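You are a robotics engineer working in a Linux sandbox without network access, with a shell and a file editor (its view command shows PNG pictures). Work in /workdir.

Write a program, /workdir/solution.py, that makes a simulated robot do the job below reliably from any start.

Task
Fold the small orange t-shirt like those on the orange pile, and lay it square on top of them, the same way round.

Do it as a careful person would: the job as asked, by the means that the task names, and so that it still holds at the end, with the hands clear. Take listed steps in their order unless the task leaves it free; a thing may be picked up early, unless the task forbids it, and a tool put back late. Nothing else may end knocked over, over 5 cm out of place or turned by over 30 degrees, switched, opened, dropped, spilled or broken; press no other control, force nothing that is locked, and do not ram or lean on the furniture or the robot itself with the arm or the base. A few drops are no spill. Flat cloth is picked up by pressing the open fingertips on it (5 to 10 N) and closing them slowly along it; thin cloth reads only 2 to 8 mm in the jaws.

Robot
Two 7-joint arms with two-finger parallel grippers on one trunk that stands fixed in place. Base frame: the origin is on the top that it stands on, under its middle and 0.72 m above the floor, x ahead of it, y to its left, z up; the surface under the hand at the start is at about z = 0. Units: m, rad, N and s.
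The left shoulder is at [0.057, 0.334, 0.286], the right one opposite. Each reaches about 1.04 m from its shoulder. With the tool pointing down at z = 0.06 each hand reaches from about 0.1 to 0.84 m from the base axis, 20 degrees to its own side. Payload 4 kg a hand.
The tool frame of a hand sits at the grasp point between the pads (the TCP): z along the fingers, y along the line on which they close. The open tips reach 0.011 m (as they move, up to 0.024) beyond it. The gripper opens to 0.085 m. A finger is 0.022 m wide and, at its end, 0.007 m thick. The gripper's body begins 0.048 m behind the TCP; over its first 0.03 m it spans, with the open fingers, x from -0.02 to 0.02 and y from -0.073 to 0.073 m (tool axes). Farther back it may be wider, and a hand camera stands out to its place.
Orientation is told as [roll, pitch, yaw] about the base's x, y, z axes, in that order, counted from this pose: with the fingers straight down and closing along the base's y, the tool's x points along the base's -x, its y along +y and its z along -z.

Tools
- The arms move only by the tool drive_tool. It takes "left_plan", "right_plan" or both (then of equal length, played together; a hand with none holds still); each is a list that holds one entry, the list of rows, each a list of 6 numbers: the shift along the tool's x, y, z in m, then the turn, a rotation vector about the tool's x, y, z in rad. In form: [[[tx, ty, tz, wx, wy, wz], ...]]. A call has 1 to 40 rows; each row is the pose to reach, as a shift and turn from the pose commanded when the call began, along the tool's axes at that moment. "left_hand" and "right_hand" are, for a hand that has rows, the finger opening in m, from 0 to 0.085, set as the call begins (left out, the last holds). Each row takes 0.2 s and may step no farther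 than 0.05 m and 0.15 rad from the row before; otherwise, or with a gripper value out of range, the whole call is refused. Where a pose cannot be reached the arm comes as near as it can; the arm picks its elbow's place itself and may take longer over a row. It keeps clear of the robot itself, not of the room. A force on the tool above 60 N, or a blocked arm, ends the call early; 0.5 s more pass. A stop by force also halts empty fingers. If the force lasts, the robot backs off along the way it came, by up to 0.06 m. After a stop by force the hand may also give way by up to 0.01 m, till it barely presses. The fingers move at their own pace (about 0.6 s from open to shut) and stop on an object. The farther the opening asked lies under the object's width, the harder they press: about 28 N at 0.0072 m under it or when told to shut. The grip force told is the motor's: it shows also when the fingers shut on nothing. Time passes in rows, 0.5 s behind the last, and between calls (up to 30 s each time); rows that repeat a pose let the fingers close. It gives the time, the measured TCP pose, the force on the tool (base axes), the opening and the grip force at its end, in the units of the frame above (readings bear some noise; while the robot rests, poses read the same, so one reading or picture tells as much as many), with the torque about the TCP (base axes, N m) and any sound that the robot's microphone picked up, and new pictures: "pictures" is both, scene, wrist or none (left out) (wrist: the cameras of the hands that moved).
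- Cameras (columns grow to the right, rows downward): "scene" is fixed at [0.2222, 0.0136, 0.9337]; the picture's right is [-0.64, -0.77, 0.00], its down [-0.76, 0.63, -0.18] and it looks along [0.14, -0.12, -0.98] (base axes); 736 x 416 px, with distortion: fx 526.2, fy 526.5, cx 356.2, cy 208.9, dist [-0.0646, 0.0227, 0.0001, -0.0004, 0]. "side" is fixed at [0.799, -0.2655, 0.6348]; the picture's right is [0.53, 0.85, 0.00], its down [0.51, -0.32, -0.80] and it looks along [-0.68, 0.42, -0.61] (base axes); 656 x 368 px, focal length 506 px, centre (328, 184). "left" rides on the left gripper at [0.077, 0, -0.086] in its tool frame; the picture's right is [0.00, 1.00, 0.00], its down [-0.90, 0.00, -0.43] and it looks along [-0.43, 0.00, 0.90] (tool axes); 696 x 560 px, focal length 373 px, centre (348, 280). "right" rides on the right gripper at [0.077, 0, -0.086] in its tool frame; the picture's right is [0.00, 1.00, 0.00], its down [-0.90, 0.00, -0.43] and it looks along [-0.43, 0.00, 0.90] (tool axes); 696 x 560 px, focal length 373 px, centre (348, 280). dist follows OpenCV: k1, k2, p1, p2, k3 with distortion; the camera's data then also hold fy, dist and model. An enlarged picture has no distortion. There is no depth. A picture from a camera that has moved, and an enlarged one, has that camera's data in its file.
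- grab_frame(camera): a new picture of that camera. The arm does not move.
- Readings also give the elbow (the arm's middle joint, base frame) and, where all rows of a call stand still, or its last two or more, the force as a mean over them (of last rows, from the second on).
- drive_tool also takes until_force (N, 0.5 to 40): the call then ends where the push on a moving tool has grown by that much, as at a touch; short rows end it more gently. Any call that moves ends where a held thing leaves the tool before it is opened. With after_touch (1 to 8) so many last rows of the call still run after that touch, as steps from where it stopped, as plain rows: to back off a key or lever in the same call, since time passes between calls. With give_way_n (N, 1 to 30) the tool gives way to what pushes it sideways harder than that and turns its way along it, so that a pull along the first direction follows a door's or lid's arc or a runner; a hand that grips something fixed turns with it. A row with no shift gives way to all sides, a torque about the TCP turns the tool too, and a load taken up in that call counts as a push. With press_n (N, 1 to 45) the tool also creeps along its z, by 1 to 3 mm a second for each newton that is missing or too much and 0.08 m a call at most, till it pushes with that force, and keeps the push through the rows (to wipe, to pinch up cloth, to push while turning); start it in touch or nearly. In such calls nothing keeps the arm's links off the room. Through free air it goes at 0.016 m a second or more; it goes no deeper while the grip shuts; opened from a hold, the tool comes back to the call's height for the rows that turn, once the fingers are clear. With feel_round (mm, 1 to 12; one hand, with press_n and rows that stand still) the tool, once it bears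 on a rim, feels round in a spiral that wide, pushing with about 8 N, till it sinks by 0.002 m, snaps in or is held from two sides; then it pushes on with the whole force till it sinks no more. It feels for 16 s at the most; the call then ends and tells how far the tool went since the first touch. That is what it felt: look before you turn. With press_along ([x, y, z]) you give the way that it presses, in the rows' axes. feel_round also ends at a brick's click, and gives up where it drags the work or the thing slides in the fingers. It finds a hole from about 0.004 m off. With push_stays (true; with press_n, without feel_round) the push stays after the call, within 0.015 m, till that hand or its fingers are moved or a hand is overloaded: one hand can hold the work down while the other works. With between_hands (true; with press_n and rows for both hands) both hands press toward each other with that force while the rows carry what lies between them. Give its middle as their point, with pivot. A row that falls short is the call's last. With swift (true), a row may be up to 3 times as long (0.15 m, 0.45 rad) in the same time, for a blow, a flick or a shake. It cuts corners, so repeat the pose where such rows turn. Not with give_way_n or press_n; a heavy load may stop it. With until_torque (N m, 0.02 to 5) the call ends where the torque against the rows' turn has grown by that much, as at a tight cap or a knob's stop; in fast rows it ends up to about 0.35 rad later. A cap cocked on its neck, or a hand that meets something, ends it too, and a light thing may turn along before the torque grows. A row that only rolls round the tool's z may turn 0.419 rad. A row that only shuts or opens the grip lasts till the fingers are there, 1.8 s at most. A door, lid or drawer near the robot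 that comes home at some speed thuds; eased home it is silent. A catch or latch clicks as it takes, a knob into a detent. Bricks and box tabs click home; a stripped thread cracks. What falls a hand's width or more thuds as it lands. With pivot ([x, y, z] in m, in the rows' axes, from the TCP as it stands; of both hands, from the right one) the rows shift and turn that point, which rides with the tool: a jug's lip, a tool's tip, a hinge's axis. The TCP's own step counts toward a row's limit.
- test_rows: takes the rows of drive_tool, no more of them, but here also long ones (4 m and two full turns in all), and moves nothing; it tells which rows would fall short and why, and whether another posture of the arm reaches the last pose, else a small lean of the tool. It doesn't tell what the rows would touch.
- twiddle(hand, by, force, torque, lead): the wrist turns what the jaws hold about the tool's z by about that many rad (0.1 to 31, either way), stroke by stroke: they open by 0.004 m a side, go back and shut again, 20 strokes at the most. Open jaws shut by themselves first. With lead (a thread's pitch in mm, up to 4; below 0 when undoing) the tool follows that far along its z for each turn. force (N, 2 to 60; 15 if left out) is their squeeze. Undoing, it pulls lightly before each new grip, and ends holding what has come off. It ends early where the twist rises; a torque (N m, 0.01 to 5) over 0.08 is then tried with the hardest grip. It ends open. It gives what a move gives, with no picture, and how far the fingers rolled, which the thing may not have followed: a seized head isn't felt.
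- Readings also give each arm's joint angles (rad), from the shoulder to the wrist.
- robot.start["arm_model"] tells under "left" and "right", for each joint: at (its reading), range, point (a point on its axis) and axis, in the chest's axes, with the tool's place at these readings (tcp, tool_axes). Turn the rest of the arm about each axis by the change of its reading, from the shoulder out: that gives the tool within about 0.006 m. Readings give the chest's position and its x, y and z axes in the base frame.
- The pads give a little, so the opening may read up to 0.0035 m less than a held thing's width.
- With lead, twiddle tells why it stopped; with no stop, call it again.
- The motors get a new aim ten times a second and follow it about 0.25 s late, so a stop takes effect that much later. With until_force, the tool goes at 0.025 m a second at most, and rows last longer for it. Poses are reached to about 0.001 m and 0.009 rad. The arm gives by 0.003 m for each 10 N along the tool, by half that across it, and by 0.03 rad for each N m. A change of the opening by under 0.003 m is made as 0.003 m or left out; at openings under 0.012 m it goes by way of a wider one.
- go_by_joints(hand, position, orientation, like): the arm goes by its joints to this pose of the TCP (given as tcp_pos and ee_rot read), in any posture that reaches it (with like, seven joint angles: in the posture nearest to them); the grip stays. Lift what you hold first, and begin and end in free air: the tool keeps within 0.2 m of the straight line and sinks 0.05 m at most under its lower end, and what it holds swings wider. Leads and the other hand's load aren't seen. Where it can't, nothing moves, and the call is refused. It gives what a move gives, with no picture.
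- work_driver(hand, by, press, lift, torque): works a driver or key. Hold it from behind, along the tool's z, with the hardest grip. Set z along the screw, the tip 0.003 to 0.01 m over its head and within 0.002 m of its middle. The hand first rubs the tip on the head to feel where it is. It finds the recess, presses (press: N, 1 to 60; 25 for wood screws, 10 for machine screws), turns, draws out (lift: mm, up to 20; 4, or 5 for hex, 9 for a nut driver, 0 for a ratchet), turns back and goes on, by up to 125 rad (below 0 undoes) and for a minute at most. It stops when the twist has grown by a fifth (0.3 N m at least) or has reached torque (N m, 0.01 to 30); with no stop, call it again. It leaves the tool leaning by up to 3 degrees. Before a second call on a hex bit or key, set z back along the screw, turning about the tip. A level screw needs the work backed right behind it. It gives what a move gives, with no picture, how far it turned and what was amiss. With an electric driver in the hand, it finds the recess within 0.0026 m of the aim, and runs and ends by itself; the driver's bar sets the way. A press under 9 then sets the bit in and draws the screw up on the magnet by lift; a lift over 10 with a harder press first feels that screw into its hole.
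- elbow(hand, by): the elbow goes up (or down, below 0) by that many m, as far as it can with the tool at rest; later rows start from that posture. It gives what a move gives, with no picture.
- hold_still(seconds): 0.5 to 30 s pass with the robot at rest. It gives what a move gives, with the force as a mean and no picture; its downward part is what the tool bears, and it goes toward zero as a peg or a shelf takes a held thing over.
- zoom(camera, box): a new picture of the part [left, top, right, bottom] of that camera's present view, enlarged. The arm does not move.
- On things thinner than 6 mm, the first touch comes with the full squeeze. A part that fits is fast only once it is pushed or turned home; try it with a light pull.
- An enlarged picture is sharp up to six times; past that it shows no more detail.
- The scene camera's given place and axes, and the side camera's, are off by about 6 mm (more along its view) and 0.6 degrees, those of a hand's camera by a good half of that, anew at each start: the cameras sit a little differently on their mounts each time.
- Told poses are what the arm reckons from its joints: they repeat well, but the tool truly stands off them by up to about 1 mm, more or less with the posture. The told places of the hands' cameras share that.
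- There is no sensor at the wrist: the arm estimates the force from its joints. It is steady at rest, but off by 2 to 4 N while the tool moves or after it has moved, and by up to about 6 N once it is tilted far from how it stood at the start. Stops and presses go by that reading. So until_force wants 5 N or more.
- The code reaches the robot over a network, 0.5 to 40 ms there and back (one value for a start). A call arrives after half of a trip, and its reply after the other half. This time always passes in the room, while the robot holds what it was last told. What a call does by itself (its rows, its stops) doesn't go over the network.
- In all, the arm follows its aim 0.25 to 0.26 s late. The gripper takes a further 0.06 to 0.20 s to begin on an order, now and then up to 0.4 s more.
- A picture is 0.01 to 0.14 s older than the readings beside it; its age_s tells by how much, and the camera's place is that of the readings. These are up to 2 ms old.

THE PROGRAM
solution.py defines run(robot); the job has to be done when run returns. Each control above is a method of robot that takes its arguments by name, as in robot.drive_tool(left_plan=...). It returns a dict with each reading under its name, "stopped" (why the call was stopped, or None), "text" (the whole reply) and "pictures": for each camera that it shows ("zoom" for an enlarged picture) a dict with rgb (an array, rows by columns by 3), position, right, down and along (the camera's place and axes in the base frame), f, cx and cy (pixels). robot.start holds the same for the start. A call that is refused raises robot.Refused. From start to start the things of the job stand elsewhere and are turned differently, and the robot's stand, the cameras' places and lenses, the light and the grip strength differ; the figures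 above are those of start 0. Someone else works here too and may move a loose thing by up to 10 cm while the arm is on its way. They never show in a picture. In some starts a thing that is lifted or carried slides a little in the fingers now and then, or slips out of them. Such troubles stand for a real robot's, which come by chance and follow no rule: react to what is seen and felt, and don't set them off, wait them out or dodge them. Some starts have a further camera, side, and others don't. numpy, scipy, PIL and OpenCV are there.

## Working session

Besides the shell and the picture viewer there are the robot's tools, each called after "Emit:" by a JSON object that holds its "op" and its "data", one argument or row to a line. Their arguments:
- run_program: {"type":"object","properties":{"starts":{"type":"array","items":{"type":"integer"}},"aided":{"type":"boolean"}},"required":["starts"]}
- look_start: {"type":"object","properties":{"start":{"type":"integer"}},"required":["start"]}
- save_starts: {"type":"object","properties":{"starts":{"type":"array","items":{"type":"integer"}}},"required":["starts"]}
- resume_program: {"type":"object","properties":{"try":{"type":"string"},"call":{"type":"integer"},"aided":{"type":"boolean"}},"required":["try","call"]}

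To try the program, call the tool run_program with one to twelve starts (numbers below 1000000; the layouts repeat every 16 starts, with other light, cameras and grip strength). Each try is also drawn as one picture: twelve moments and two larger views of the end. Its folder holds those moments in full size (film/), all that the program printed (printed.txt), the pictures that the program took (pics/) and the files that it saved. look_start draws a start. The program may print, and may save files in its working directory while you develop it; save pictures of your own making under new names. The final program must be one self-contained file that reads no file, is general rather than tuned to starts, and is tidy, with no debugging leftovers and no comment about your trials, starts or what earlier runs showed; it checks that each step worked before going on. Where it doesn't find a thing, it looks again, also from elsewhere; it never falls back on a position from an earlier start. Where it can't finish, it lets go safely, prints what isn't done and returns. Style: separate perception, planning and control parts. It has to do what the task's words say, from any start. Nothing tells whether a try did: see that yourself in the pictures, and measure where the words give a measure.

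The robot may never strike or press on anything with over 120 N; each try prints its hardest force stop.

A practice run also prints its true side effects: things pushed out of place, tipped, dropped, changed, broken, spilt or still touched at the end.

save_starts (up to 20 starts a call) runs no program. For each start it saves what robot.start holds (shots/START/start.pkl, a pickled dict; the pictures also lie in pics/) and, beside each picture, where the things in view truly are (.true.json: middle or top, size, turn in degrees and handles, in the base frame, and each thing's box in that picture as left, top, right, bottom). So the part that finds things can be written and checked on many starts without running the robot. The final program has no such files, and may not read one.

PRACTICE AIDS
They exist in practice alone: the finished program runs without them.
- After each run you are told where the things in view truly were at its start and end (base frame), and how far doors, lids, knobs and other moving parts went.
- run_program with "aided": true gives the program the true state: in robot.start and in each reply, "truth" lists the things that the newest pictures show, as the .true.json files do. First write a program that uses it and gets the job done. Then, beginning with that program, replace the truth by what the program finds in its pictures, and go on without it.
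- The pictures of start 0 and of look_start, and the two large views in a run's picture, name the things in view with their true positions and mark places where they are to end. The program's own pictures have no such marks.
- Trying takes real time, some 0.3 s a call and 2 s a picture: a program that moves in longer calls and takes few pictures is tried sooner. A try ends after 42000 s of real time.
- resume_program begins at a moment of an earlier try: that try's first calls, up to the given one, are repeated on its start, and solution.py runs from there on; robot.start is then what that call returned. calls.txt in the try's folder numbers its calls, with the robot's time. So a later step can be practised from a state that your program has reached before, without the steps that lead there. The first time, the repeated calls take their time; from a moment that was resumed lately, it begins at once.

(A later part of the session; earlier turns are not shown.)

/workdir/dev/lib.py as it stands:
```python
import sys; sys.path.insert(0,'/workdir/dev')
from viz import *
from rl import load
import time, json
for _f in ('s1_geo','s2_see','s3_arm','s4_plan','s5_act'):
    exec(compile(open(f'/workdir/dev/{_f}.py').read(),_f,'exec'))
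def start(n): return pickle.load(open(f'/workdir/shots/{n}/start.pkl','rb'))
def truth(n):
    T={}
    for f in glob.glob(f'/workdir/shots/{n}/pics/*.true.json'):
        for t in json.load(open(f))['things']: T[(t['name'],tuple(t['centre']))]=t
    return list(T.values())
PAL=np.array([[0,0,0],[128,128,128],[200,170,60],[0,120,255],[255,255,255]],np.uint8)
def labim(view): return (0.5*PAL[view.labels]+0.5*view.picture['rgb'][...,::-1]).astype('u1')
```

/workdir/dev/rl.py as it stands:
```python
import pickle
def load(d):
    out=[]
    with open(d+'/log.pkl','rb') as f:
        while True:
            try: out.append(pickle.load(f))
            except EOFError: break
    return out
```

```bash
cd /workdir/dev; cat s4_plan.py
```

```text
# =========================================================================== planning: laying the shirt out

HEM, SLEEVE = np.array([0.144, 0.425]), np.array([0.237, 0.103])
SHOULDERS = np.array([[0.145, 0.053], [0.115, 0.04], [0.085, 0.027]])
# Pairs of points by which the shirt may be held: their worth, and whether it can come to lie flat from them.
PAIRS = [(HEM, HEM * MIRROR, 1.0, True), (SLEEVE, SLEEVE * MIRROR, 0.55, False)]
PAIRS += [(point, point * MIRROR, worth, True) for point, worth in zip(SHOULDERS, (1.0, 0.9, 0.7))]
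PAIRS += [(HEM * side, top * side * across, worth, False) for side in (np.ones(2), MIRROR)
          for top, across, worth in ((SLEEVE, MIRROR, 0.45), (SLEEVE, 1, 0.45), (SHOULDERS[1], MIRROR, 0.4),
                                     (SHOULDERS[1], 1, 0.5))]
BODY = np.vstack([RIM[::5], [p for p in disc(0.35, 0.04) + [0, LENGTH / 2] if FLAT.distance(p) < -0.015]])
# The way down on which hanging cloth stays taut: the way still to go and the height, as shares of its length,
# and the share of the drag still to come.
DESCENT = ((1.0, 1.04, 1.0), (0.83, 0.94, 0.8), (0.65, 0.81, 0.6), (0.42, 0.63, 0.4), (0.13, 0.31, 0.2),
           (0.02, 0.09, 0.08), (0.0, 0.0, 0.0))
LET_GO = 0.012       # the fingertips' height over the cloth's bed when they open
DRAG = 0.05


class Hold:
    """Where to pinch the shirt, and the room that it takes when laid from there. `ends` and `cover` are given in
    the frame of the lay, whose y runs from the hands to the cloth's tail. `pattern` is that frame on the pattern,
    where that is known; `final` tells that the shirt should come to lie flat on its face; `tip` is the direction
    of the corner that a single hand takes."""

    def __init__(self, spots, span, cover, cost=0.0, pattern=None, final=False, tip=None):
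        self.spots, self.cover, self.cost = np.array(spots), cover, cost
        self.pattern, self.final, self.tip = pattern, final, tip
        self.ends = np.array([[-span / 2, 0], [span / 2, 0]])[:len(spots)]
        self.drop = cover[:, 1].max()

    @classmethod
    def by_pattern(cls, spots, points, cost, final):
        if left_of(points[1] - points[0]) @ (FLAT.middle - points[0]) < 0:
            spots, points = spots[::-1], points[::-1]
        frame = Frame(points.mean(0), angle_of(points[1] - points[0]))
        cover = frame.local(BODY)
        cover[:, 1] = np.abs(cover[:, 1])
        span = max(norm(spots[1] - spots[0]), 0.96 * norm(points[1] - points[0]))
        return cls(spots, span, cover, cost, frame, final)

    @classmethod
    def unknown(cls, spots, widths, drop, tip=None):
        """The cloth is taken to cover a trapezium with these widths at the hands and at its tail."""
        cover = np.array([(across * np.interp(share, (0, 1), widths), share * drop)
                          for across in np.linspace(-0.5, 0.5, 9) for share in np.linspace(0, 1, 11)])
        return cls(spots, norm(spots[-1] - spots[0]), cover, tip=tip)


def known_holds(patch, lays, tried):
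    """Holds at points that the readings of the outline agree on and that lie open: (score, pair, holds), best first.
    Pairs that have just been tried count for less."""
    lays = lays[:8]
    belief = np.exp(-(np.array([lay.cost for lay in lays]) - lays[0].cost) / 2.5)
    trust = np.exp(-(excess(lays[0].cost, 22) / 8) ** 2)
    found = []
    for lay, (pair, (a, b, worth, final)) in itertools.product(lays[:4], enumerate(PAIRS)):
        points = np.array([a, b])
        spots, fits = (np.array(part) for part in zip(*[lay.match(point) for point in points]))
        bare = np.prod([1.0 if lay.layers(spot) < 2 else 0.45 for spot in spots])
        agree = [min(norm(other.place(points * m) - spots).max() for m in (1, MIRROR)) < 0.04 for other in lays]
        score = trust * worth * bare * fits.prod() * np.average(agree, weights=belief)
        score *= 0.55 ** sum(norm(PAIRS[old][0] - a) + norm(PAIRS[old][1] - b) < 0.15 for old in tried[-2:])
        if norm(spots[0] - spots[1]) > 0.155 and score > 0.03:
            if lay.turned_over(PRINT_AT) == (patch.print_at is None):
                points = points * MIRROR
            found.append((score, pair, [Hold.by_pattern(spots, points, 0.0, final),
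                                        Hold.by_pattern(spots, points * MIRROR, 16.0 * final, False)]))
    return sorted(found, key=lambda choice: -choice[0])


def blind_holds(shape, last_ends):
    """Holds at corners of a shirt whose lie is not understood: by two far corners, else by one. Best first."""
    tips = [(point - 0.014 * outward, outward, sharp) for point, outward, sharp in shape.tips()]
    fresh = lambda *spots: any(all(norm(spot - end) > 0.05 for end in last_ends) for spot in spots)
    found = []
    for spot, outward, sharp in tips:
        score = sharp + norm(spot - shape.middle) - 0.3 * (not fresh(spot))
        found.append((score, None, [Hold.unknown([spot], (0.1, 0.28), 0.48, outward)]))
    for (a, _, sharp_a), (b, _, sharp_b) in itertools.combinations(tips, 2):
        span = norm(a - b)
        if span > 0.3 and min(sharp_a, sharp_b) > 0.6 and fresh(a, b):
            drop = np.interp(span, (0.3, 0.42), (0.44, 0.32))
            found.append((sharp_a + sharp_b + span, None,
                          [Hold.unknown(order, (span, 0.2), drop) for order in ([a, b], [b, a])]))
    return sorted(found, key=lambda choice: -choice[0])


def lies_flat(lay):
    """Whether the body of the shirt lies flat, whatever its sleeves do."""
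    marks = [point * side for point in (HEM, np.array([HALF_WIDTH, 0.28]), SHOULDERS[2]) for side in (1, MIRROR)]
    return min(lay.match(mark, 0.04, 0.02)[1] for mark in marks) > 0.45


def taut_descent(drop, drag):
    """The way down for cloth that hangs this far: (way still to go, height over its bed)."""
    return [(way * drop + pull * drag, height * drop) for way, height, pull in DESCENT]


def carry_routes(hands, spots, ends, tail, descent, middle, lines=None, bed=0.0):
    """Routes that lift cloth by these spots till it hangs free, and lay it down with the hands ending at `ends`
    and the cloth behind them in the direction `tail`. `lines` are a single hand's yaw before and after."""
    order = np.array([1 if hand == "left" else -1 for hand in hands]) * (len(hands) - 1)
    if lines is None:
        lines = [wrap(angle_of(order @ pair) - np.pi / 2) + np.pi / 2 for pair in (spots, ends)]
    spans = norm(spots[0] - spots[-1]), norm(ends[0] - ends[-1])
    start, end, drop = spots.mean(0), ends.mean(0), descent[0][1]
    lifted, hung = start + 0.7 * (middle - start), end + tail * descent[0][0]
    stations = [(start, 0.0, 0.0), (start + 0.25 * (middle - start), 0.35 * drop, 0.0), (lifted, drop, 0.0)]
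    count = max(2, int(np.ceil(abs(lines[1] - lines[0]) / 0.5)))
    stations += [(lifted + share * (hung - lifted), drop + bed + 0.04, share) for share in np.arange(1, count + 1) / count]
    stations += [(end + tail * way, bed + LET_GO + height, 1.0) for way, height in descent]
    routes = {hand: [] for hand in hands}
    for centre, z, share in stations:
        line, span = np.interp(share, (0, 1), lines), np.interp(share, (0, 1), spans)
        for hand, side in zip(hands, order):
            routes[hand].append(Way(centre + side * span / 2 * heading(line), z, line))
    return routes


def lay_candidates(hold, shape, table, planner, pile, folding_cost):
    """Places on the table for the shirt, with the routes that lay it there."""
    origins = MAP[::10, ::10].reshape(-1, 2)
    origins = origins[table.room(origins) > 0.015].astype(float)
    tail = hold.cover[hold.cover[:, 1] > 0.8 * hold.drop] + [0, DRAG]
    cover, weights = np.vstack([hold.cover, tail]), np.r_[np.full(len(hold.cover), 0.12), np.full(len(tail), 0.03)]
    if hold.pattern is not None:
        weights[np.flatnonzero(np.abs(BODY[:, 0]) > HALF_WIDTH + 0.02)] = 0.05
    found = []
    for angle in np.arange(24) * np.pi / 12:
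        turn = Frame((0, 0), angle)
        placed = lambda points: origins + turn.place(points)[:, None]
        cost = hold.cost + weights @ np.clip(1 - table.room(placed(cover)) / 0.03, 0, 2.5) ** 2
        ends, hung = placed(hold.ends), placed(hold.ends + [0, hold.drop + DRAG])
        cost += ((excess(0.035, table.room(ends)) / 0.012) ** 2).sum(0) + 0.5 * excess(0.12, table.room(ends)).sum(0)
        if hold.final:
            cost += folding_strain(planner, table, lambda points: placed(hold.pattern.local(points)), pile)
        elif hold.pattern is not None:
            cost += 2 * abs(np.sin(angle - hold.pattern.angle))      # lying sideways, it can be taken either way round
        for hands in itertools.permutations(HANDS, len(hold.spots)):
            if len(hands) == 1:
                total = cost + sum(planner.strain(hands[0], points[0]) for points in (hold.spots, ends, hung))
                lines = [(angle_of(hold.tip), angle_of(hold.tip) + wrap(angle + spin - angle_of(hold.tip)))
                         for spin in (np.pi / 2, np.pi)]
            else:
                left, right = hands.index("left"), hands.index("right")
                total = cost + sum(weight * planner.pair_strain(points[left], points[right])
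                                   for weight, points in ((1, hold.spots), (1, ends), (0.5, hung)))
                lines = [None]
            i = np.argmin(total)
            sequel = None
            if hold.final:
                sequel = partial(folding_cost, Frame(placed(hold.pattern.local([[0, 0]]))[0, i], angle - hold.pattern.angle))
            found += [Candidate(total[i] + (0.1 * abs(line[1] - line[0]) if line else 0),
                                carry_routes(hands, hold.spots, ends[:, i], turn.axes[1], taut_descent(hold.drop, DRAG),
                                             shape.middle, line), sequel) for line in lines]
    return found


# =========================================================================== planning: folding

SIDE_HEM = np.array([HALF_WIDTH - 0.008, LENGTH - 0.016])
PACKET_HOLD = np.array([[0.075, 0.026], [-0.075, 0.026]])
GATHER = 0.018       # how much farther than the fingertips an edge comes to lie once they open


def folding_strain(planner, table, place, pile):
    """A rough cost of the folds and of the move to the pile, for a shirt whose pattern `place` puts on the table."""
    pairs = [place(np.array([SLEEVE, HEM]) * side) for side in (1, MIRROR)] + [place(PACKET_HOLD + [0, 0.39])]
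    cost = sum(np.minimum(planner.pair_strain(a, b), planner.pair_strain(b, a)) for a, b in pairs)
    cost += np.minimum(*[planner.pair_strain(*place(hold)) + planner.pair_strain(*pile.box.frame.place(hold[::-1]))
                         for hold in (PACKET_HOLD, PACKET_HOLD[::-1])])
    pinched = place(np.vstack([PACKET_HOLD, SIDE_HEM, SIDE_HEM * MIRROR]))
    return 0.4 * cost + ((excess(0.04, table.room(pinched)) / 0.015) ** 2).sum(0)


def fold_candidates(planner, spots, landings, bed):
    """Routes that take edges up at these spots and over to where they are to land."""
    routes = []
    for spot, landing in zip(spots, landings):
        half, yaw = (spot - landing) / 2, angle_of(spot - landing) + np.pi / 2
        routes.append([Way(spot, 0.0, yaw)] + [
            Way(landing + half * (1 + np.cos(t)), (bed + LET_GO) * min(1, t) + 0.78 * norm(half) * np.sin(t), yaw,
                step=0.035) for t in np.arange(1, 9) * np.pi / 8])
    return [Candidate(0.1 * sum(planner.strain(hand, spot) for hand, spot in zip(hands, spots)), dict(zip(hands, routes)))
            for hands in itertools.permutations(HANDS, len(spots))]


def side_spots(lay, side):
    """Where to take one side of the flat shirt: by whatever of its sleeve lies farthest out, and by its hem corner."""
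    edge = lay.frame.local(lay.shape.outline) * [side, 1]
    edge = edge[edge[:, 1] < 0.22]
    farthest = edge[np.argmax(edge[:, 0] - 0.15 * np.abs(edge[:, 1] - 0.08))]
    return np.array([lay.frame.place((farthest - [0.011, 0]) * [side, 1]), lay.match(SIDE_HEM * [side, 1])[0]])


def side_candidates(planner, frame, spots, crease):
    """Folds the side with these spots in, along a line this far from the shirt's middle."""
    across = frame.local(spots)[:, 0]
    outward = np.sign(across[0]) * frame.axes[0]
    return fold_candidates(planner, spots, spots - np.outer(2 * (np.abs(across) - crease) - GATHER, outward), 0.003)


def hem_candidates(planner, frame, length):
    """Brings the hem of the strip up to its shoulders."""
    across = PACKET_HOLD * [1, 0]
    return fold_candidates(planner, frame.place(across + [0, length - 0.008]),
                           frame.place(across + [0, 0.026 + GATHER]), 0.008)


def tuck_candidates(planner, box):
    """Folds in what sticks out of a side of the strip."""
    outward = np.sign(box.frame.local(box.stray)[0]) * box.frame.axes[0]
    spot = box.stray - 0.008 * outward
    return fold_candidates(planner, [spot], [spot - (2 * box.sticks_out + 0.005) * outward], 0.006)


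def transfer_candidates(frame, length, pile):
    """Takes the packet by its shoulders and lays it face up on the pile."""
    ends = pile.box.frame.place(PACKET_HOLD * MIRROR + [0, 0.012 + (pile.box.length - length) / 2])
    return [Candidate(0.0, carry_routes(hands, frame.place(PACKET_HOLD), ends, pile.box.frame.axes[1],
                                        taut_descent(length - 0.035, 0.015), frame.place([0, length]), bed=pile.top + 0.004))
            for hands in itertools.permutations(HANDS)]


def drape_candidates(frame, length, pile):
    """Takes the strip by its shoulders, lays its lower half on the pile and the upper half back over that."""
    ends = pile.box.frame.place(PACKET_HOLD * MIRROR + [0, 0.012])
    upper = pile.box.length - 0.045
    hem = upper - (length - 0.026 - upper) + 0.018
    descent = [(hem, length - 0.005), (hem, length - 0.04), (upper + 0.015, upper)] + taut_descent(upper, 0.005)[1:]
    return [Candidate(0.0, carry_routes(hands, frame.place(PACKET_HOLD), ends, pile.box.frame.axes[1], descent,
                                        frame.place([0, length / 2]), bed=pile.top + 0.004))
            for hands in itertools.permutations(HANDS)]
```

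```bash
cd /workdir/dev; cat s5_act.py; cat wrap.py c1.py
```

```text
# =========================================================================== control

class Hands:
    """Moves the arms, takes the pictures and feels whether cloth is held."""

    def __init__(self, robot, planner):
        self.robot, self.planner, self.reading = robot, planner, robot.start
        self.at = {hand: self.measured(hand) for hand in HANDS}

    def measured(self, hand):
        axes = Rotation.from_euler("xyz", self.reading[hand + "_ee_rot"]).as_matrix() @ TOOL_DOWN
        return Way.of_tool(np.array(self.reading[hand + "_tcp_pos"]), axes)

    @property
    def joints(self):
        return {hand: np.array(self.reading[hand + "_joint angles"]) for hand in HANDS}

    def holds(self, hands):
        return all(0.001 < self.reading[hand + "_width"] < 0.025 for hand in hands)

    def view(self, camera):
        balls = self.planner.balls(self.joints, {hand: self.reading[hand + "_width"] for hand in HANDS})
        return View(self.reading["pictures"][camera], *balls)

    def play(self, rows, opening=None, pictures=None):
        """Plays rows for one or both hands, and tells how many of them were reached."""
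        count = len(next(iter(rows.values())))
        for first in range(0, count, 40):
            call = {"pictures": pictures} if pictures else {}
            for hand, ways in rows.items():
                tcp, axes = tool_poses([self.at[hand]] + ways[first:first + 40])
                turns = Rotation.from_matrix(axes[0].T @ axes[1:]).as_rotvec()
                call[hand + "_plan"] = [np.hstack([(tcp[1:] - tcp[0]) @ axes[0], turns]).tolist()]
                if opening is not None:
                    call[hand + "_hand"] = opening
            self.reading = self.robot.drive_tool(**call)
            now = {hand: self.measured(hand) for hand in rows}
            misses = np.max([[norm(way.tip - now[hand].tip) + 0.15 * abs(wrap(way.yaw - now[hand].yaw))
                              + 0.15 * norm(way.lean - now[hand].lean) for way in ways[first:first + 40]]
                             for hand, ways in rows.items()], 0)
            arrived = not self.reading["stopped"] and misses[-1] < 0.022
            reached = first + (len(misses) - 1 if arrived else int(np.argmin(misses)))
            for hand, ways in rows.items():
                goal = ways[reached]
                self.at[hand] = goal if arrived else now[hand].but(yaw=goal.yaw + wrap(now[hand].yaw - goal.yaw))
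            if not arrived:
                return reached
        return count

    def drive(self, routes, opening=None, pictures=None):
        rows = in_rows({hand: [self.at[hand]] + list(route) for hand, route in routes.items()})
        return self.play(rows, opening, pictures) == len(next(iter(rows.values())))

    def jump(self, hand, way, posture):
        """Goes by the joints; where that is refused, by way of the pose at the side."""
        if np.abs(posture - self.joints[hand]).max() < 0.02:
            return
        for stops in ([(way, posture)], [self.planner.parked(hand, self.joints), (way, posture)]):
            try:
                for stop, like in stops:
                    (tcp,), (axes,) = tool_poses([stop])
                    self.reading = self.robot.go_by_joints(
                        hand=hand, position=tcp.tolist(), like=like.tolist(),
                        orientation=Rotation.from_matrix(axes @ TOOL_DOWN).as_euler("xyz").tolist())
                    self.at[hand] = self.measured(hand)
                    if self.reading["stopped"] or norm(self.at[hand].tip - stop.tip) > 0.01:
                        raise Setback(f"the {hand} arm was stopped on its way")
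                    self.at[hand] = stop
                return
            except self.robot.Refused:
                continue
        raise Setback(f"the {hand} arm found no way")

    def travel(self, goals):
        for move in self.planner.sequence(goals, self.joints):
            self.jump(*move)

    def look(self, wanted, height, not_from=()):
        """Looks at points of the table with the camera of one hand; gives that hand and its view."""
        hand, goals = self.planner.viewpoint(wanted, height, self.joints, not_from)
        self.travel(goals)
        self.drive({hand: [self.at[hand]]}, OPEN, "wrist")
        return hand, self.view(hand)

    def look_beside(self, hand):
        """A second view from a little to the side, with the camera turned as before."""
        here, arm = self.at[hand], self.planner.arms[hand]
        ways = [here.but(xy=here.tip[:2] + side * 0.13 * left_of(heading(here.yaw))) for side in (-1, 1)]
        cost = lambda way: arm.follow(self.joints[hand][None], in_rows({hand: [here, way]})[hand])[1][0]
        self.drive({hand: [min(ways, key=lambda way: cost(way) + self.planner.strain(hand, way.tip[:2]))]})
        self.drive({hand: [self.at[hand]]}, pictures="wrist")
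        return self.view(hand)

    def hover(self, plan):
        """Brings the hands over the spots that they are to pinch; gives their views."""
        self.travel({hand: (plan.approach[hand], plan.postures[hand]) if hand in plan.approach
                     else self.planner.parked(hand, self.joints) for hand in HANDS})
        for hand, way in plan.over.items():
            self.at[hand] = self.at[hand].but(yaw=way.yaw + wrap(self.at[hand].yaw - way.yaw))
        if not self.drive({hand: [way] for hand, way in plan.over.items()}, BITE, "wrist"):
            raise Setback("the hands did not get over the cloth")
        return {hand: self.view(hand) for hand in plan.over}

    def pinch(self, spots):
        """Presses the open fingertips on the cloth and closes them along it."""
        depth = {hand: way.tip[2] + 0.001 + 0.009 * np.sin(norm(way.lean)) for hand, way in spots.items()}
        pressed = lambda hand: spots[hand].but(z=depth[hand] - fingertip_drop(BITE), step=0.012)
        if not self.drive({hand: [way.but(z=way.tip[2] + 0.05), way.but(z=way.tip[2] + 0.02), pressed(hand)]
                           for hand, way in spots.items()}):
            raise Setback("the fingers did not get down to the cloth")
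        for _ in range(4):
            light = [hand for hand in spots if self.reading[hand + "_wrist_force"][2] < 3.0]
            if light:
                depth.update({hand: depth[hand] - 0.002 for hand in light})
                self.drive({hand: [pressed(hand)] for hand in light})
        self.drive({hand: [way.but(z=depth[hand])] * 2 for hand, way in spots.items()}, 0.0)
        if not self.holds(spots):
            raise Setback("the pinch caught no cloth")

    def carry(self, routes):
        """Follows the routes with the cloth, and feels for it where it hangs and at the end. After a slip or a stop
        high up, it is brought back down the same way."""
        rows = in_rows({hand: [self.at[hand]] + route for hand, route in routes.items()})
        heights = np.array([way.tip[2] for way in next(iter(rows.values()))])
        hung = np.flatnonzero(heights > heights.max() - 1e-6)[-1] + 1
        done = 0
        for stop in [hung, len(heights)] if heights.max() > 0.22 else [len(heights)]:
            done += self.play({hand: ways[done:stop] for hand, ways in rows.items()})
            if done < stop or not self.holds(routes):
                trouble = "the arms did not get through" if self.holds(routes) else "the cloth slipped from the fingers"
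                if done > 1 and heights[done - 1] > heights[-1] + 0.06:
                    self.drive({hand: ways[done - 1::-1] for hand, ways in rows.items()})
                raise Setback(trouble)

    def let_go(self, hands):
        """Opens the fingers a little and lifts them clear, from wherever they are."""
        for _ in range(3):
            if self.drive({hand: [self.at[hand]] * 2 + [self.at[hand].but(z=max(self.at[hand].tip[2], HOVER))]
                           for hand in hands}, BITE):
                return

    def carry_out(self, plan):
        try:
            self.pinch(plan.pinch)
            self.carry(plan.carry)
        except (Setback, self.robot.Refused):
            self.let_go(plan.pinch)
            raise
        if not self.drive({hand: [self.at[hand]] * 2 + ways for hand, ways in plan.retreat.items()}, BITE):
            self.let_go(plan.pinch)


class Job:
    """Looks, picks the next step from what is seen, and has the hands take it."""
    STEPS = 24
    DRAPE = False
    SEARCH = [(0.35, 0.0), (0.35, 0.4), (0.35, -0.4), (0.6, 0.2), (0.6, -0.2), (0.12, 0.18), (0.12, -0.18),
              (0.1, 0.6), (0.1, -0.6)]

    def __init__(self, robot):
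        self.planner = Planner(robot.start)
        self.hands, self.table = Hands(robot, self.planner), TableTop()
        self.pile = None
        self.frame = None            # the shirt's frame, from the first fold on
        self.expected = None         # points that the shirt is expected to cover
        self.last_ends = []          # where the hands last let go
        self.tried = []              # the pairs of points by which it was last held
        self.misplaced = 0           # how often it lay flat at a place that is bad for folding
        self.doubted = False         # whether the last step was given up on a closer look
        self.leads = []
        for camera in sorted(robot.start["pictures"], key=lambda name: (name in HANDS, name == "scene")):
            labels = from_above([self.hands.view(camera)], 0.02)
            self.table.update(labels)
            self.leads += [patch for patch in patches_on(labels) if norm(patch.shape.middle) < 0.85]

    # ----------------------------------------------------------------------- looking

    def spots_to_search(self, liking):
        spots = []
        for spot in [patch.shape.middle for patch in sorted(self.leads, key=liking)] + list(np.array(self.SEARCH)):
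            if all(norm(spot - other) > 0.1 for other in spots):
                spots.append(spot)
        return spots

    def measure_pile(self, spot):
        hand, view = self.hands.look(spot + disc(0.17, 0.04), 0.3)
        return Pile([view, self.hands.look_beside(hand)], spot)

    def find_pile(self):
        spots = self.spots_to_search(lambda patch: (patch.print_at is None, -patch.shape.area))
        spots = ([self.pile.box.middle] if self.pile else []) + spots
        for _ in range(len(spots) + 3):
            if not spots:
                break
            try:
                pile = self.measure_pile(spots.pop(0))
            except Setback:
                continue
            if pile.seen.whole and pile.box:
                self.pile = pile
                return
            spots.insert(0 if not pile.seen.whole else len(spots), pile.seen.shape.middle)
        raise Setback("the pile was not found")

    def survey(self, wanted):
        """The shirt as seen from above, with more looks while a part of it is out of sight; or None."""
        views, patch = [], None
        while len(views) < 3 and (not views or (patch and not patch.whole)):
            views.append(self.hands.look(wanted, 0.46, [view.position for view in views])[1])
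            labels = from_above(views, pile=self.pile)
            patch = next((patch for patch in patches_on(labels) if patch.shape.area > 0.012), None)
            if patch and not patch.whole:
                wanted = (patch.cut[::4, None] + disc(0.06, 0.04)).reshape(-1, 2)
        self.table.update(labels, patch)
        return patch

    def find_shirt(self):
        spots = [spot for spot in self.spots_to_search(lambda patch: -patch.shape.area)
                 if self.pile.box.beyond(spot) > 0.02]
        for wanted in [self.expected] * (self.expected is not None) + [spot + disc(0.26, 0.05) for spot in spots]:
            patch = self.survey(wanted)
            if patch:
                self.expected = patch.shape.middle + disc(0.26, 0.05)
                return patch
        raise Setback("the shirt was not found")

    def still_there(self, plan, patch, views):
        """Whether the hovering hands see the cloth where the survey saw it."""
        steps = np.arange(-0.06, 0.06, 0.003)
        for hand, view in views.items():
            points = plan.pinch[hand].tip[:2] + np.stack(np.meshgrid(steps, steps), -1)
            labels, inside = view.labels_at(points, 0.004), patch.shape.distance(points)
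            missing, extra = (labels == TABLE) & (inside < -0.012), (labels == CLOTH) & (inside > 0.016)
            if np.mean(missing | (extra & (self.pile.box.beyond(points) > 0.03))) > 0.06:
                return False
        return True

    # ----------------------------------------------------------------------- deciding

    def best(self, candidates):
        return self.planner.best(candidates, self.hands.joints)

    @property
    def crease(self):
        """How far from the shirt's middle its sides are folded."""
        return self.pile.box.width / 2 - 0.003

    def side_plan(self, frame, spots):
        return self.best(side_candidates(self.planner, frame, spots, self.crease))

    def folding_cost(self, frame):
        """What the folds and the move to the pile would cost the arms, for a shirt lying flat in this frame."""
        plans = [self.side_plan(frame, frame.place(np.array([SLEEVE, SIDE_HEM]) * side)) for side in (1, MIRROR)]
        plans += [self.best(hem_candidates(self.planner, frame, LENGTH)),
                  self.best(transfer_candidates(frame, self.pile.box.length, self.pile))]
        return sum(0.7 * plan.cost if plan else 15.0 for plan in plans)

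    def next_fold(self, patch):
        """The step that follows the folds made so far, or None if the shirt does not lie as they should leave it."""
        crease, box = self.crease, Box(patch.shape, self.frame.angle)
        if box.filled > 0.8 and abs(box.width - 2 * crease) < 0.04 and patch.print_at is None:
            self.frame = box.frame
            if abs(box.length - LENGTH) < 0.06:
                if box.sticks_out > 0.02 and abs(box.frame.local(box.stray)[0]) > box.width / 2 + 0.02:
                    return "tuck in", self.best(tuck_candidates(self.planner, box))
                if self.DRAPE:
                    self.find_pile()
                    return "lay it on the pile", self.best(drape_candidates(box.frame, box.length, self.pile))
                return "fold the hem up", self.best(hem_candidates(self.planner, box.frame, box.length))
            if abs(box.length - self.pile.box.length) < 0.05 and box.sticks_out < 0.04:
                self.find_pile()
                return "lay it on the pile", self.best(transfer_candidates(box.frame, box.length, self.pile))
        for side in (1, -1):
            lay = lay_near(patch.shape, self.frame, [side], crease)
            edge = lay.frame.local(evenly(patch.shape.outline, 0.004)) * [side, 1]
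            folded = np.median(edge[(edge[:, 0] > 0.03) & (np.abs(edge[:, 1] - 0.22) < 0.15), 0].tolist() or [0.0])
            if (abs(folded - crease) < 0.035 and lay.match(HEM * [-side, 1])[1] > 0.35
                    and abs(wrap(lay.frame.angle - self.frame.angle)) < 0.3):
                self.frame = lay.frame
                return "fold the second side", self.side_plan(lay.frame, side_spots(lay, -side))
        return None, None

    def first_fold(self, patch, lays):
        """The fold of one side if the shirt lies flat on its face where it can be folded, else None."""
        lay = next(lay for lay in lays if lay.creases == 0)
        if patch.print_at is not None or not lies_flat(lay):
            return None
        if self.misplaced < 2 and self.folding_cost(lay.frame) > 14:
            self.misplaced += 1
            return None
        plans = [self.side_plan(lay.frame, side_spots(lay, side)) for side in (1, -1)]
        if not all(plans):
            return None
        self.frame = lay.frame
        return max(plans, key=lambda plan: plan.cost)

    def next_lay(self, patch, lays):
        """The best way to lift the shirt and lay it out again."""
        known, blind = known_holds(patch, lays, self.tried), blind_holds(patch.shape, self.last_ends)
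        sure = [choice for choice in known if choice[0] > 0.12]
        for _, pair, holds in sure[:3] + blind[:5]:
            plan = self.best([candidate for hold in holds for candidate in
                              lay_candidates(hold, patch.shape, self.table, self.planner, self.pile,
                                             self.folding_cost)])
            if plan:
                self.tried = [] if pair is None else self.tried + [pair]
                return plan
        raise Setback("no hold on the shirt is within reach")

    def next_step(self, patch):
        name, plan = self.next_fold(patch) if self.frame else (None, None)
        if plan:
            return name, plan
        self.frame, lays = None, read_lays(patch.shape)
        plan = self.first_fold(patch, lays)
        return ("fold the first side", plan) if plan else ("lay it out", self.next_lay(patch, lays))

    # ----------------------------------------------------------------------- doing

    def lies_on_pile(self):
        before, after = self.pile, self.measure_pile(self.pile.box.middle)
        shift, overhang = norm(after.print_at - before.print_at), before.box.beyond(after.seen.shape.outline).max()
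        print(f"pile: {1000 * (after.top - before.top):.0f} mm higher, print {1000 * shift:.0f} mm from the one "
              f"below, overhang {1000 * overhang:.0f} mm")
        return True

    def step(self):
        """Takes one step; tells whether the job is done."""
        if self.pile is None:
            self.find_pile()
        patch = self.find_shirt()
        name, plan = self.next_step(patch)
        print(name)
        views = self.hands.hover(plan)
        self.doubted = not self.doubted and not self.still_there(plan, patch, views)
        if self.doubted:
            raise Setback("the shirt has been moved")
        self.hands.carry_out(plan)
        self.last_ends = [way.tip[:2] for way in plan.release.values()]
        if name == "lay it out":
            hung = np.mean([route[-len(DESCENT)].tip[:2] for route in plan.carry.values()], 0)
            self.expected = 0.58 * np.mean(self.last_ends, 0) + 0.42 * hung + disc(0.28, 0.05)
        return name == "lay it on the pile" and self.lies_on_pile()

    def run(self):
        for _ in range(self.STEPS):
            try:
                if self.step():
                    return True
            except (Setback, self.hands.robot.Refused) as trouble:
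                print("setback:", trouble)
        return False


def run(robot):
    job = Job(robot)
    if not job.run():
        print("not done: the shirt does not lie folded on the pile")


# ---- development logging
import pickle, time, traceback
def _log(kind, **data):
    with open("log.pkl", "ab") as f:
        pickle.dump({"kind": kind, **data}, f)
def _pic(p):
    return {**{k: v for k, v in p.items() if k != "rgb"}, "jpg": cv2.imencode(".jpg", np.ascontiguousarray(p["rgb"][..., ::-1]), [1, 95])[1]}
def _way(w):
    return np.r_[w.tip, w.yaw, w.lean]
class _Robot:
    def __init__(self, robot):
        self.robot, self.start, self.Refused, self.n, self.truth, self.film = robot, robot.start, robot.Refused, 0, robot.start.get("truth"), False
    def __getattr__(self, name):
        def call(**k):
            if self.film and name == "drive_tool" and "pictures" not in k and len((k.get("left_plan") or k["right_plan"])[0]) > 8:
                k["pictures"] = "both"
            try:
                r = getattr(self.robot, name)(**k)
            except self.Refused as e:
                _log("refused", name=name, text=str(e), args=k)
                raise
            self.n += 1
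            self.truth = r.get("truth") or self.truth
            _log("call", name=name, n=self.n, args=k, r={a: b for a, b in r.items() if a not in ("pictures", "text")},
                 pics={c: _pic(p) for c, p in (r.get("pictures") or {}).items()})
            return r
        return call
def run(robot):
    robot = _Robot(robot)
    _log("start", r={a: b for a, b in robot.start.items() if a not in ("pictures", "text")})
    job = Job(robot)
    configure(job, int(round(robot.start["left_tcp_pos"][0] * 1e4)) + int(round(robot.start["right_tcp_pos"][2] * 1e4)))
    decide, carry_out, measure, names = job.next_step, job.hands.carry_out, job.measure_pile, []
    def spy_step(patch):
        t, frame = time.process_time(), job.frame
        _log("seen", n=robot.n, outline=patch.shape.outline, print_at=patch.print_at, whole=patch.whole, truth=robot.truth,
             frame=frame and (frame.origin, frame.angle), free=np.packbits(job.table.free), t=job.hands.reading["time_s"])
        name, plan = decide(patch)
        names.append(name)
        _log("plan", name=name, cost=plan.cost, cpu=time.process_time() - t, tried=list(job.tried),
             routes={h: np.array([_way(w) for w in [plan.pinch[h]] + plan.carry[h]]) for h in plan.pinch},
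             frame=job.frame and (job.frame.origin, job.frame.angle))
        return name, plan
    def spy_carry(plan):
        robot.film = True
        try:
            carry_out(plan)
        finally:
            robot.film = False
    def spy_pile(spot):
        p = measure(spot)
        _log("pile", n=robot.n, top=p.top, print_at=p.print_at, outline=p.seen.shape.outline, truth=robot.truth,
             box=p.box and (p.box.frame.origin, p.box.frame.angle, p.box.width, p.box.length, p.box.sticks_out))
        return p
    job.next_step, job.hands.carry_out, job.measure_pile = spy_step, spy_carry, spy_pile
    import io, contextlib
    out = io.StringIO()
    with contextlib.redirect_stdout(out):
        try:
            for k in range(CAP + 6):
                if k >= CAP + 3 or (names.count("lay it out") >= CAP - 3 and not job.frame and names[-1] == "lay it out" and k >= CAP - 2):
                    job.next_step(job.find_shirt())
                    break
                try:
                    if job.step():
                        print("DONE")
                        break
                except (Setback, robot.Refused) as trouble:
                    _log("setback", text=str(trouble), n=robot.n)
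                    print("setback:", trouble)
                    if names and names[-1] == "lay it on the pile" and "pile" in str(trouble):
                        break
        except Exception:
            print("EXC", traceback.format_exc()[-400:])
    _log("end", text=out.getvalue())
    print(" | ".join(l.replace("lay it out", "L").replace("fold the ", "") for l in out.getvalue().splitlines())[-500:])
CAP = 8
def configure(job, key):
    job.DRAPE = key % 2 == 1
    print("drape" if job.DRAPE else "hem")
```

```bash
cd /workdir; ls runs; cat dev/show.py dev/op.py dev/data.py dev/t15.py dev/fakerun.py
```

```text
003_start5
004_start0
005_start0
005_start13
005_start7
006_start0
006_start1
006_start2
006_start3
006_start4
007_start0
007_start1
007_start10
007_start11
007_start12
007_start13
007_start14
007_start3
007_start4
007_start6
007_start7
007_start9
008_start0
009_start0
009_start1
009_start11
009_start12
009_start15
009_start2
009_start3
009_start4
009_start6
009_start7
009_start8
009_start9
"""show.py out dirs...: one row a run, one tile a step (outline on a rectified picture, with the plan)"""
from lib import *
def unpic(p): return {**p,'rgb':cv2.imdecode(p['jpg'],1)[...,::-1]}
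def steps(d):
    L=load(d); out=[]; pics=[]
    for e in L:
        if e['kind']=='call':
            for c,p in e['pics'].items():
                if c in HANDS: pics.append(p)
            if out and 'name' in out[-1]: out[-1].setdefault('calls',[]).append(e)
        if e['kind']=='seen': out.append({**e,'pics':pics[-3:]})
        if e['kind']=='plan': out[-1].update(e)
        if e['kind']=='setback' and out: out[-1]['setback']=e['text']
    return out,L
def tile(s,label,res=0.0028,size=(0.64,0.64),plan=True):
    o=s['outline']; c=(o.min(0)+o.max(0))/2
    best=min(s['pics'][::-1],key=lambda p:-np.mean([(u>0)&(u<696)&(v>0)&(v<560) for u,v in [proj(p,at_height(o,0))]])-0.3*(p is s['pics'][-1])*0+0.02*(s['pics'][::-1].index(p) if False else [id(q) for q in s['pics'][::-1]].index(id(p))))
    im=top(unpic(best),s.get('truth') if plan else None,c,size,res,label=label); H,W=im.shape[:2]
    px=lambda p:np.stack([W/2-(np.asarray(p)[...,1]-c[1])/res,H/2-(np.asarray(p)[...,0]-c[0])/res],-1).astype('i4')
    if plan:
        cv2.polylines(im,[px(o)],True,(255,255,0),1)
        for h,rt in s.get('routes',{}).items():
            col=(0,255,0) if h=='left' else (255,0,255); cv2.polylines(im,[px(rt[:,:2])],False,col,1); cv2.circle(im,tuple(px(rt[0,:2]).tolist()),4,col,-1)
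    return im
if __name__=='__main__':
    rows=[]
    for d in sys.argv[1:]:
        S,L=steps(d); n=d.split('start')[-1][-6:]
        rows.append([tile(s,f"{n}.{k} {s.get('name','').replace('fold the ','').replace('lay it ','')[:8]}{' !' if 'setback' in s else ''}") for k,s in enumerate(S)])
    C=min(8,max(map(len,rows))); ims=[]
    for r in rows: ims+=r+[r[0]*0]*(-len(r)%C)
    grid(ims,C,'/workdir/m.png')
"""op.py dir step [cams]: the pictures and readings of one step"""
from show import *
d,k=sys.argv[1],int(sys.argv[2]); cams=sys.argv[3].split(',') if len(sys.argv)>3 else None
S,L=steps(d); s=S[k]; ims=[]
for e in s['calls']:
    r=e['r']; 
    if '-q' not in sys.argv: print(e['n'],e['name'][:5],round(r['time_s'],1),r['stopped'] or '',*[f"{h[0]} {np.round(r[h+'_tcp_pos'],3)} w{r[h+'_width']*1000:.1f} F{r[h+'_wrist_force'][2]:.0f}" for h in HANDS])
    for c,p in e['pics'].items():
        if cams and c not in cams: continue
        im=cv2.imdecode(p['jpg'],1); im=cv2.resize(im,None,fx=400/im.shape[1],fy=400/im.shape[1],interpolation=cv2.INTER_AREA); cv2.putText(im,f"{e['n']} {c}",(3,15),0,.5,(0,255,255),1); ims.append(im)
grid(ims[:20],4,'/workdir/m.png')
from show import *
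from types import SimpleNamespace as NS
def states(pats):
    out=[]
    for pat in pats:
        for d in sorted(glob.glob(f'/workdir/runs/{pat}'),key=lambda d:(d.split('_')[0],int(d.split('start')[-1]))):
            try: S,L=steps(d)
            except FileNotFoundError: continue
            for k,s in enumerate(S):
                T=[t for t in s['truth'] or [] if 'small' in t['name']]
                s.update(id=f"{d.split('start')[-1]}.{k}",run=d,k=k,P=np.array(T[0]['own_corners']+[T[0]['neck']]) if T else None,open=T[0].get('lies_open') if T else None)
                s['patch']=NS(shape=Shape(s['outline']),print_at=s['print_at']); out.append(s)
    return out
from data import *
S=[(s['id'],s['patch'].shape,s['P'][:,:2]) for s in states(sys.argv[1:]) if s['k'] and s['name'] in('lay it out','fold the first side')]
if '009*' in sys.argv:
  for d in sorted(glob.glob('../runs/007_*')):
    s=shot(d,'look',1); T=[t for t in s['truth'] if 'small' in t['name']][0]
    ps=[q for c,p in s['pictures'].items() if c in HANDS for q in patches_on(from_above([View(p,np.array([[9,9,9.]]),np.array([.01]))]),True) if q.shape.middle[1]<0.25]
    S.append(('7:'+d.split('start')[1],max(ps,key=lambda q:q.shape.area).shape,np.array(T['own_corners']+[T['neck']])[:,:2]))
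A=[];B=[]; t=time.time()
for i,sh,P in S:
    c,h=find_collar(sh),find_hem(sh)
    ok=c.score>0 and norm(c.frame.place([0,.012])-P[4])<.025; exposed=sh.distance(P[4])>-0.012
    if c.score>0.15 or (exposed and sh.area>.06): A.append((c.score,f"{i}{'+' if ok else 'X' if not exposed else 'x'}"+(f"({c.points[0,0]*-100:.0f},{c.points[1,0]*100:.0f})" if ok else '')))
    ok=h.score>0 and norm(h.spots[:,None]-P[:2]).min(1).max()<.04; exposed=sh.distance(P[:2]).min()>-.012 and norm(P[0]-P[1])>.27
    if h.score>0.15 or exposed: B.append((h.score,f"{i}{'+' if ok else 'X' if not exposed else 'x'}"))
print((time.time()-t)/len(S))
for L in (A,B): print(*[f'{a:.2f}:{b}' for a,b in sorted(L,reverse=True)],'\n')
import sys,os; sys.path.insert(0,'/workdir/dev')
import sim
n=int(sys.argv[1]); os.makedirs(f'/tmp/fr{n}',exist_ok=True); os.chdir(f'/tmp/fr{n}')
if os.path.exists('log.pkl'): os.remove('log.pkl')
G={}; exec(compile(open('/workdir/solution.py').read(),'solution','exec'),G)
r=sim.Sim(n); r.single=True
ns=G['Job'].next_step
def spy(self,patch):
    name,plan=ns(self,patch); r.single=name=='lay it out'; return name,plan
G['Job'].next_step=spy
G['CAP']=int(sys.argv[2]); G['run'](r); print(n,r.t,r.warn[:4])
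```

```bash
cd /workdir/dev; export OMP_NUM_THREADS=1 OPENBLAS_NUM_THREADS=1; cat lib.py | head -60; python show.py ../runs/009_start0 ../runs/009_start1 ../runs/009_start3 ../runs/009_start4 ../runs/009_start6 ../runs/009_start7; python -c "
from PIL import Image; print(Image.open('/workdir/m.png').size)"
```

```text
import sys; sys.path.insert(0,'/workdir/dev')
from viz import *
from rl import load
import time, json
for _f in ('s1_geo','s2_see','s3_arm','s4_plan','s5_act'):
    exec(compile(open(f'/workdir/dev/{_f}.py').read(),_f,'exec'))
def start(n): return pickle.load(open(f'/workdir/shots/{n}/start.pkl','rb'))
def truth(n):
    T={}
    for f in glob.glob(f'/workdir/shots/{n}/pics/*.true.json'):
        for t in json.load(open(f))['things']: T[(t['name'],tuple(t['centre']))]=t
    return list(T.values())
PAL=np.array([[0,0,0],[128,128,128],[200,170,60],[0,120,255],[255,255,255]],np.uint8)
def labim(view): return (0.5*PAL[view.labels]+0.5*view.picture['rgb'][...,::-1]).astype('u1')
(1824, 1824)
```

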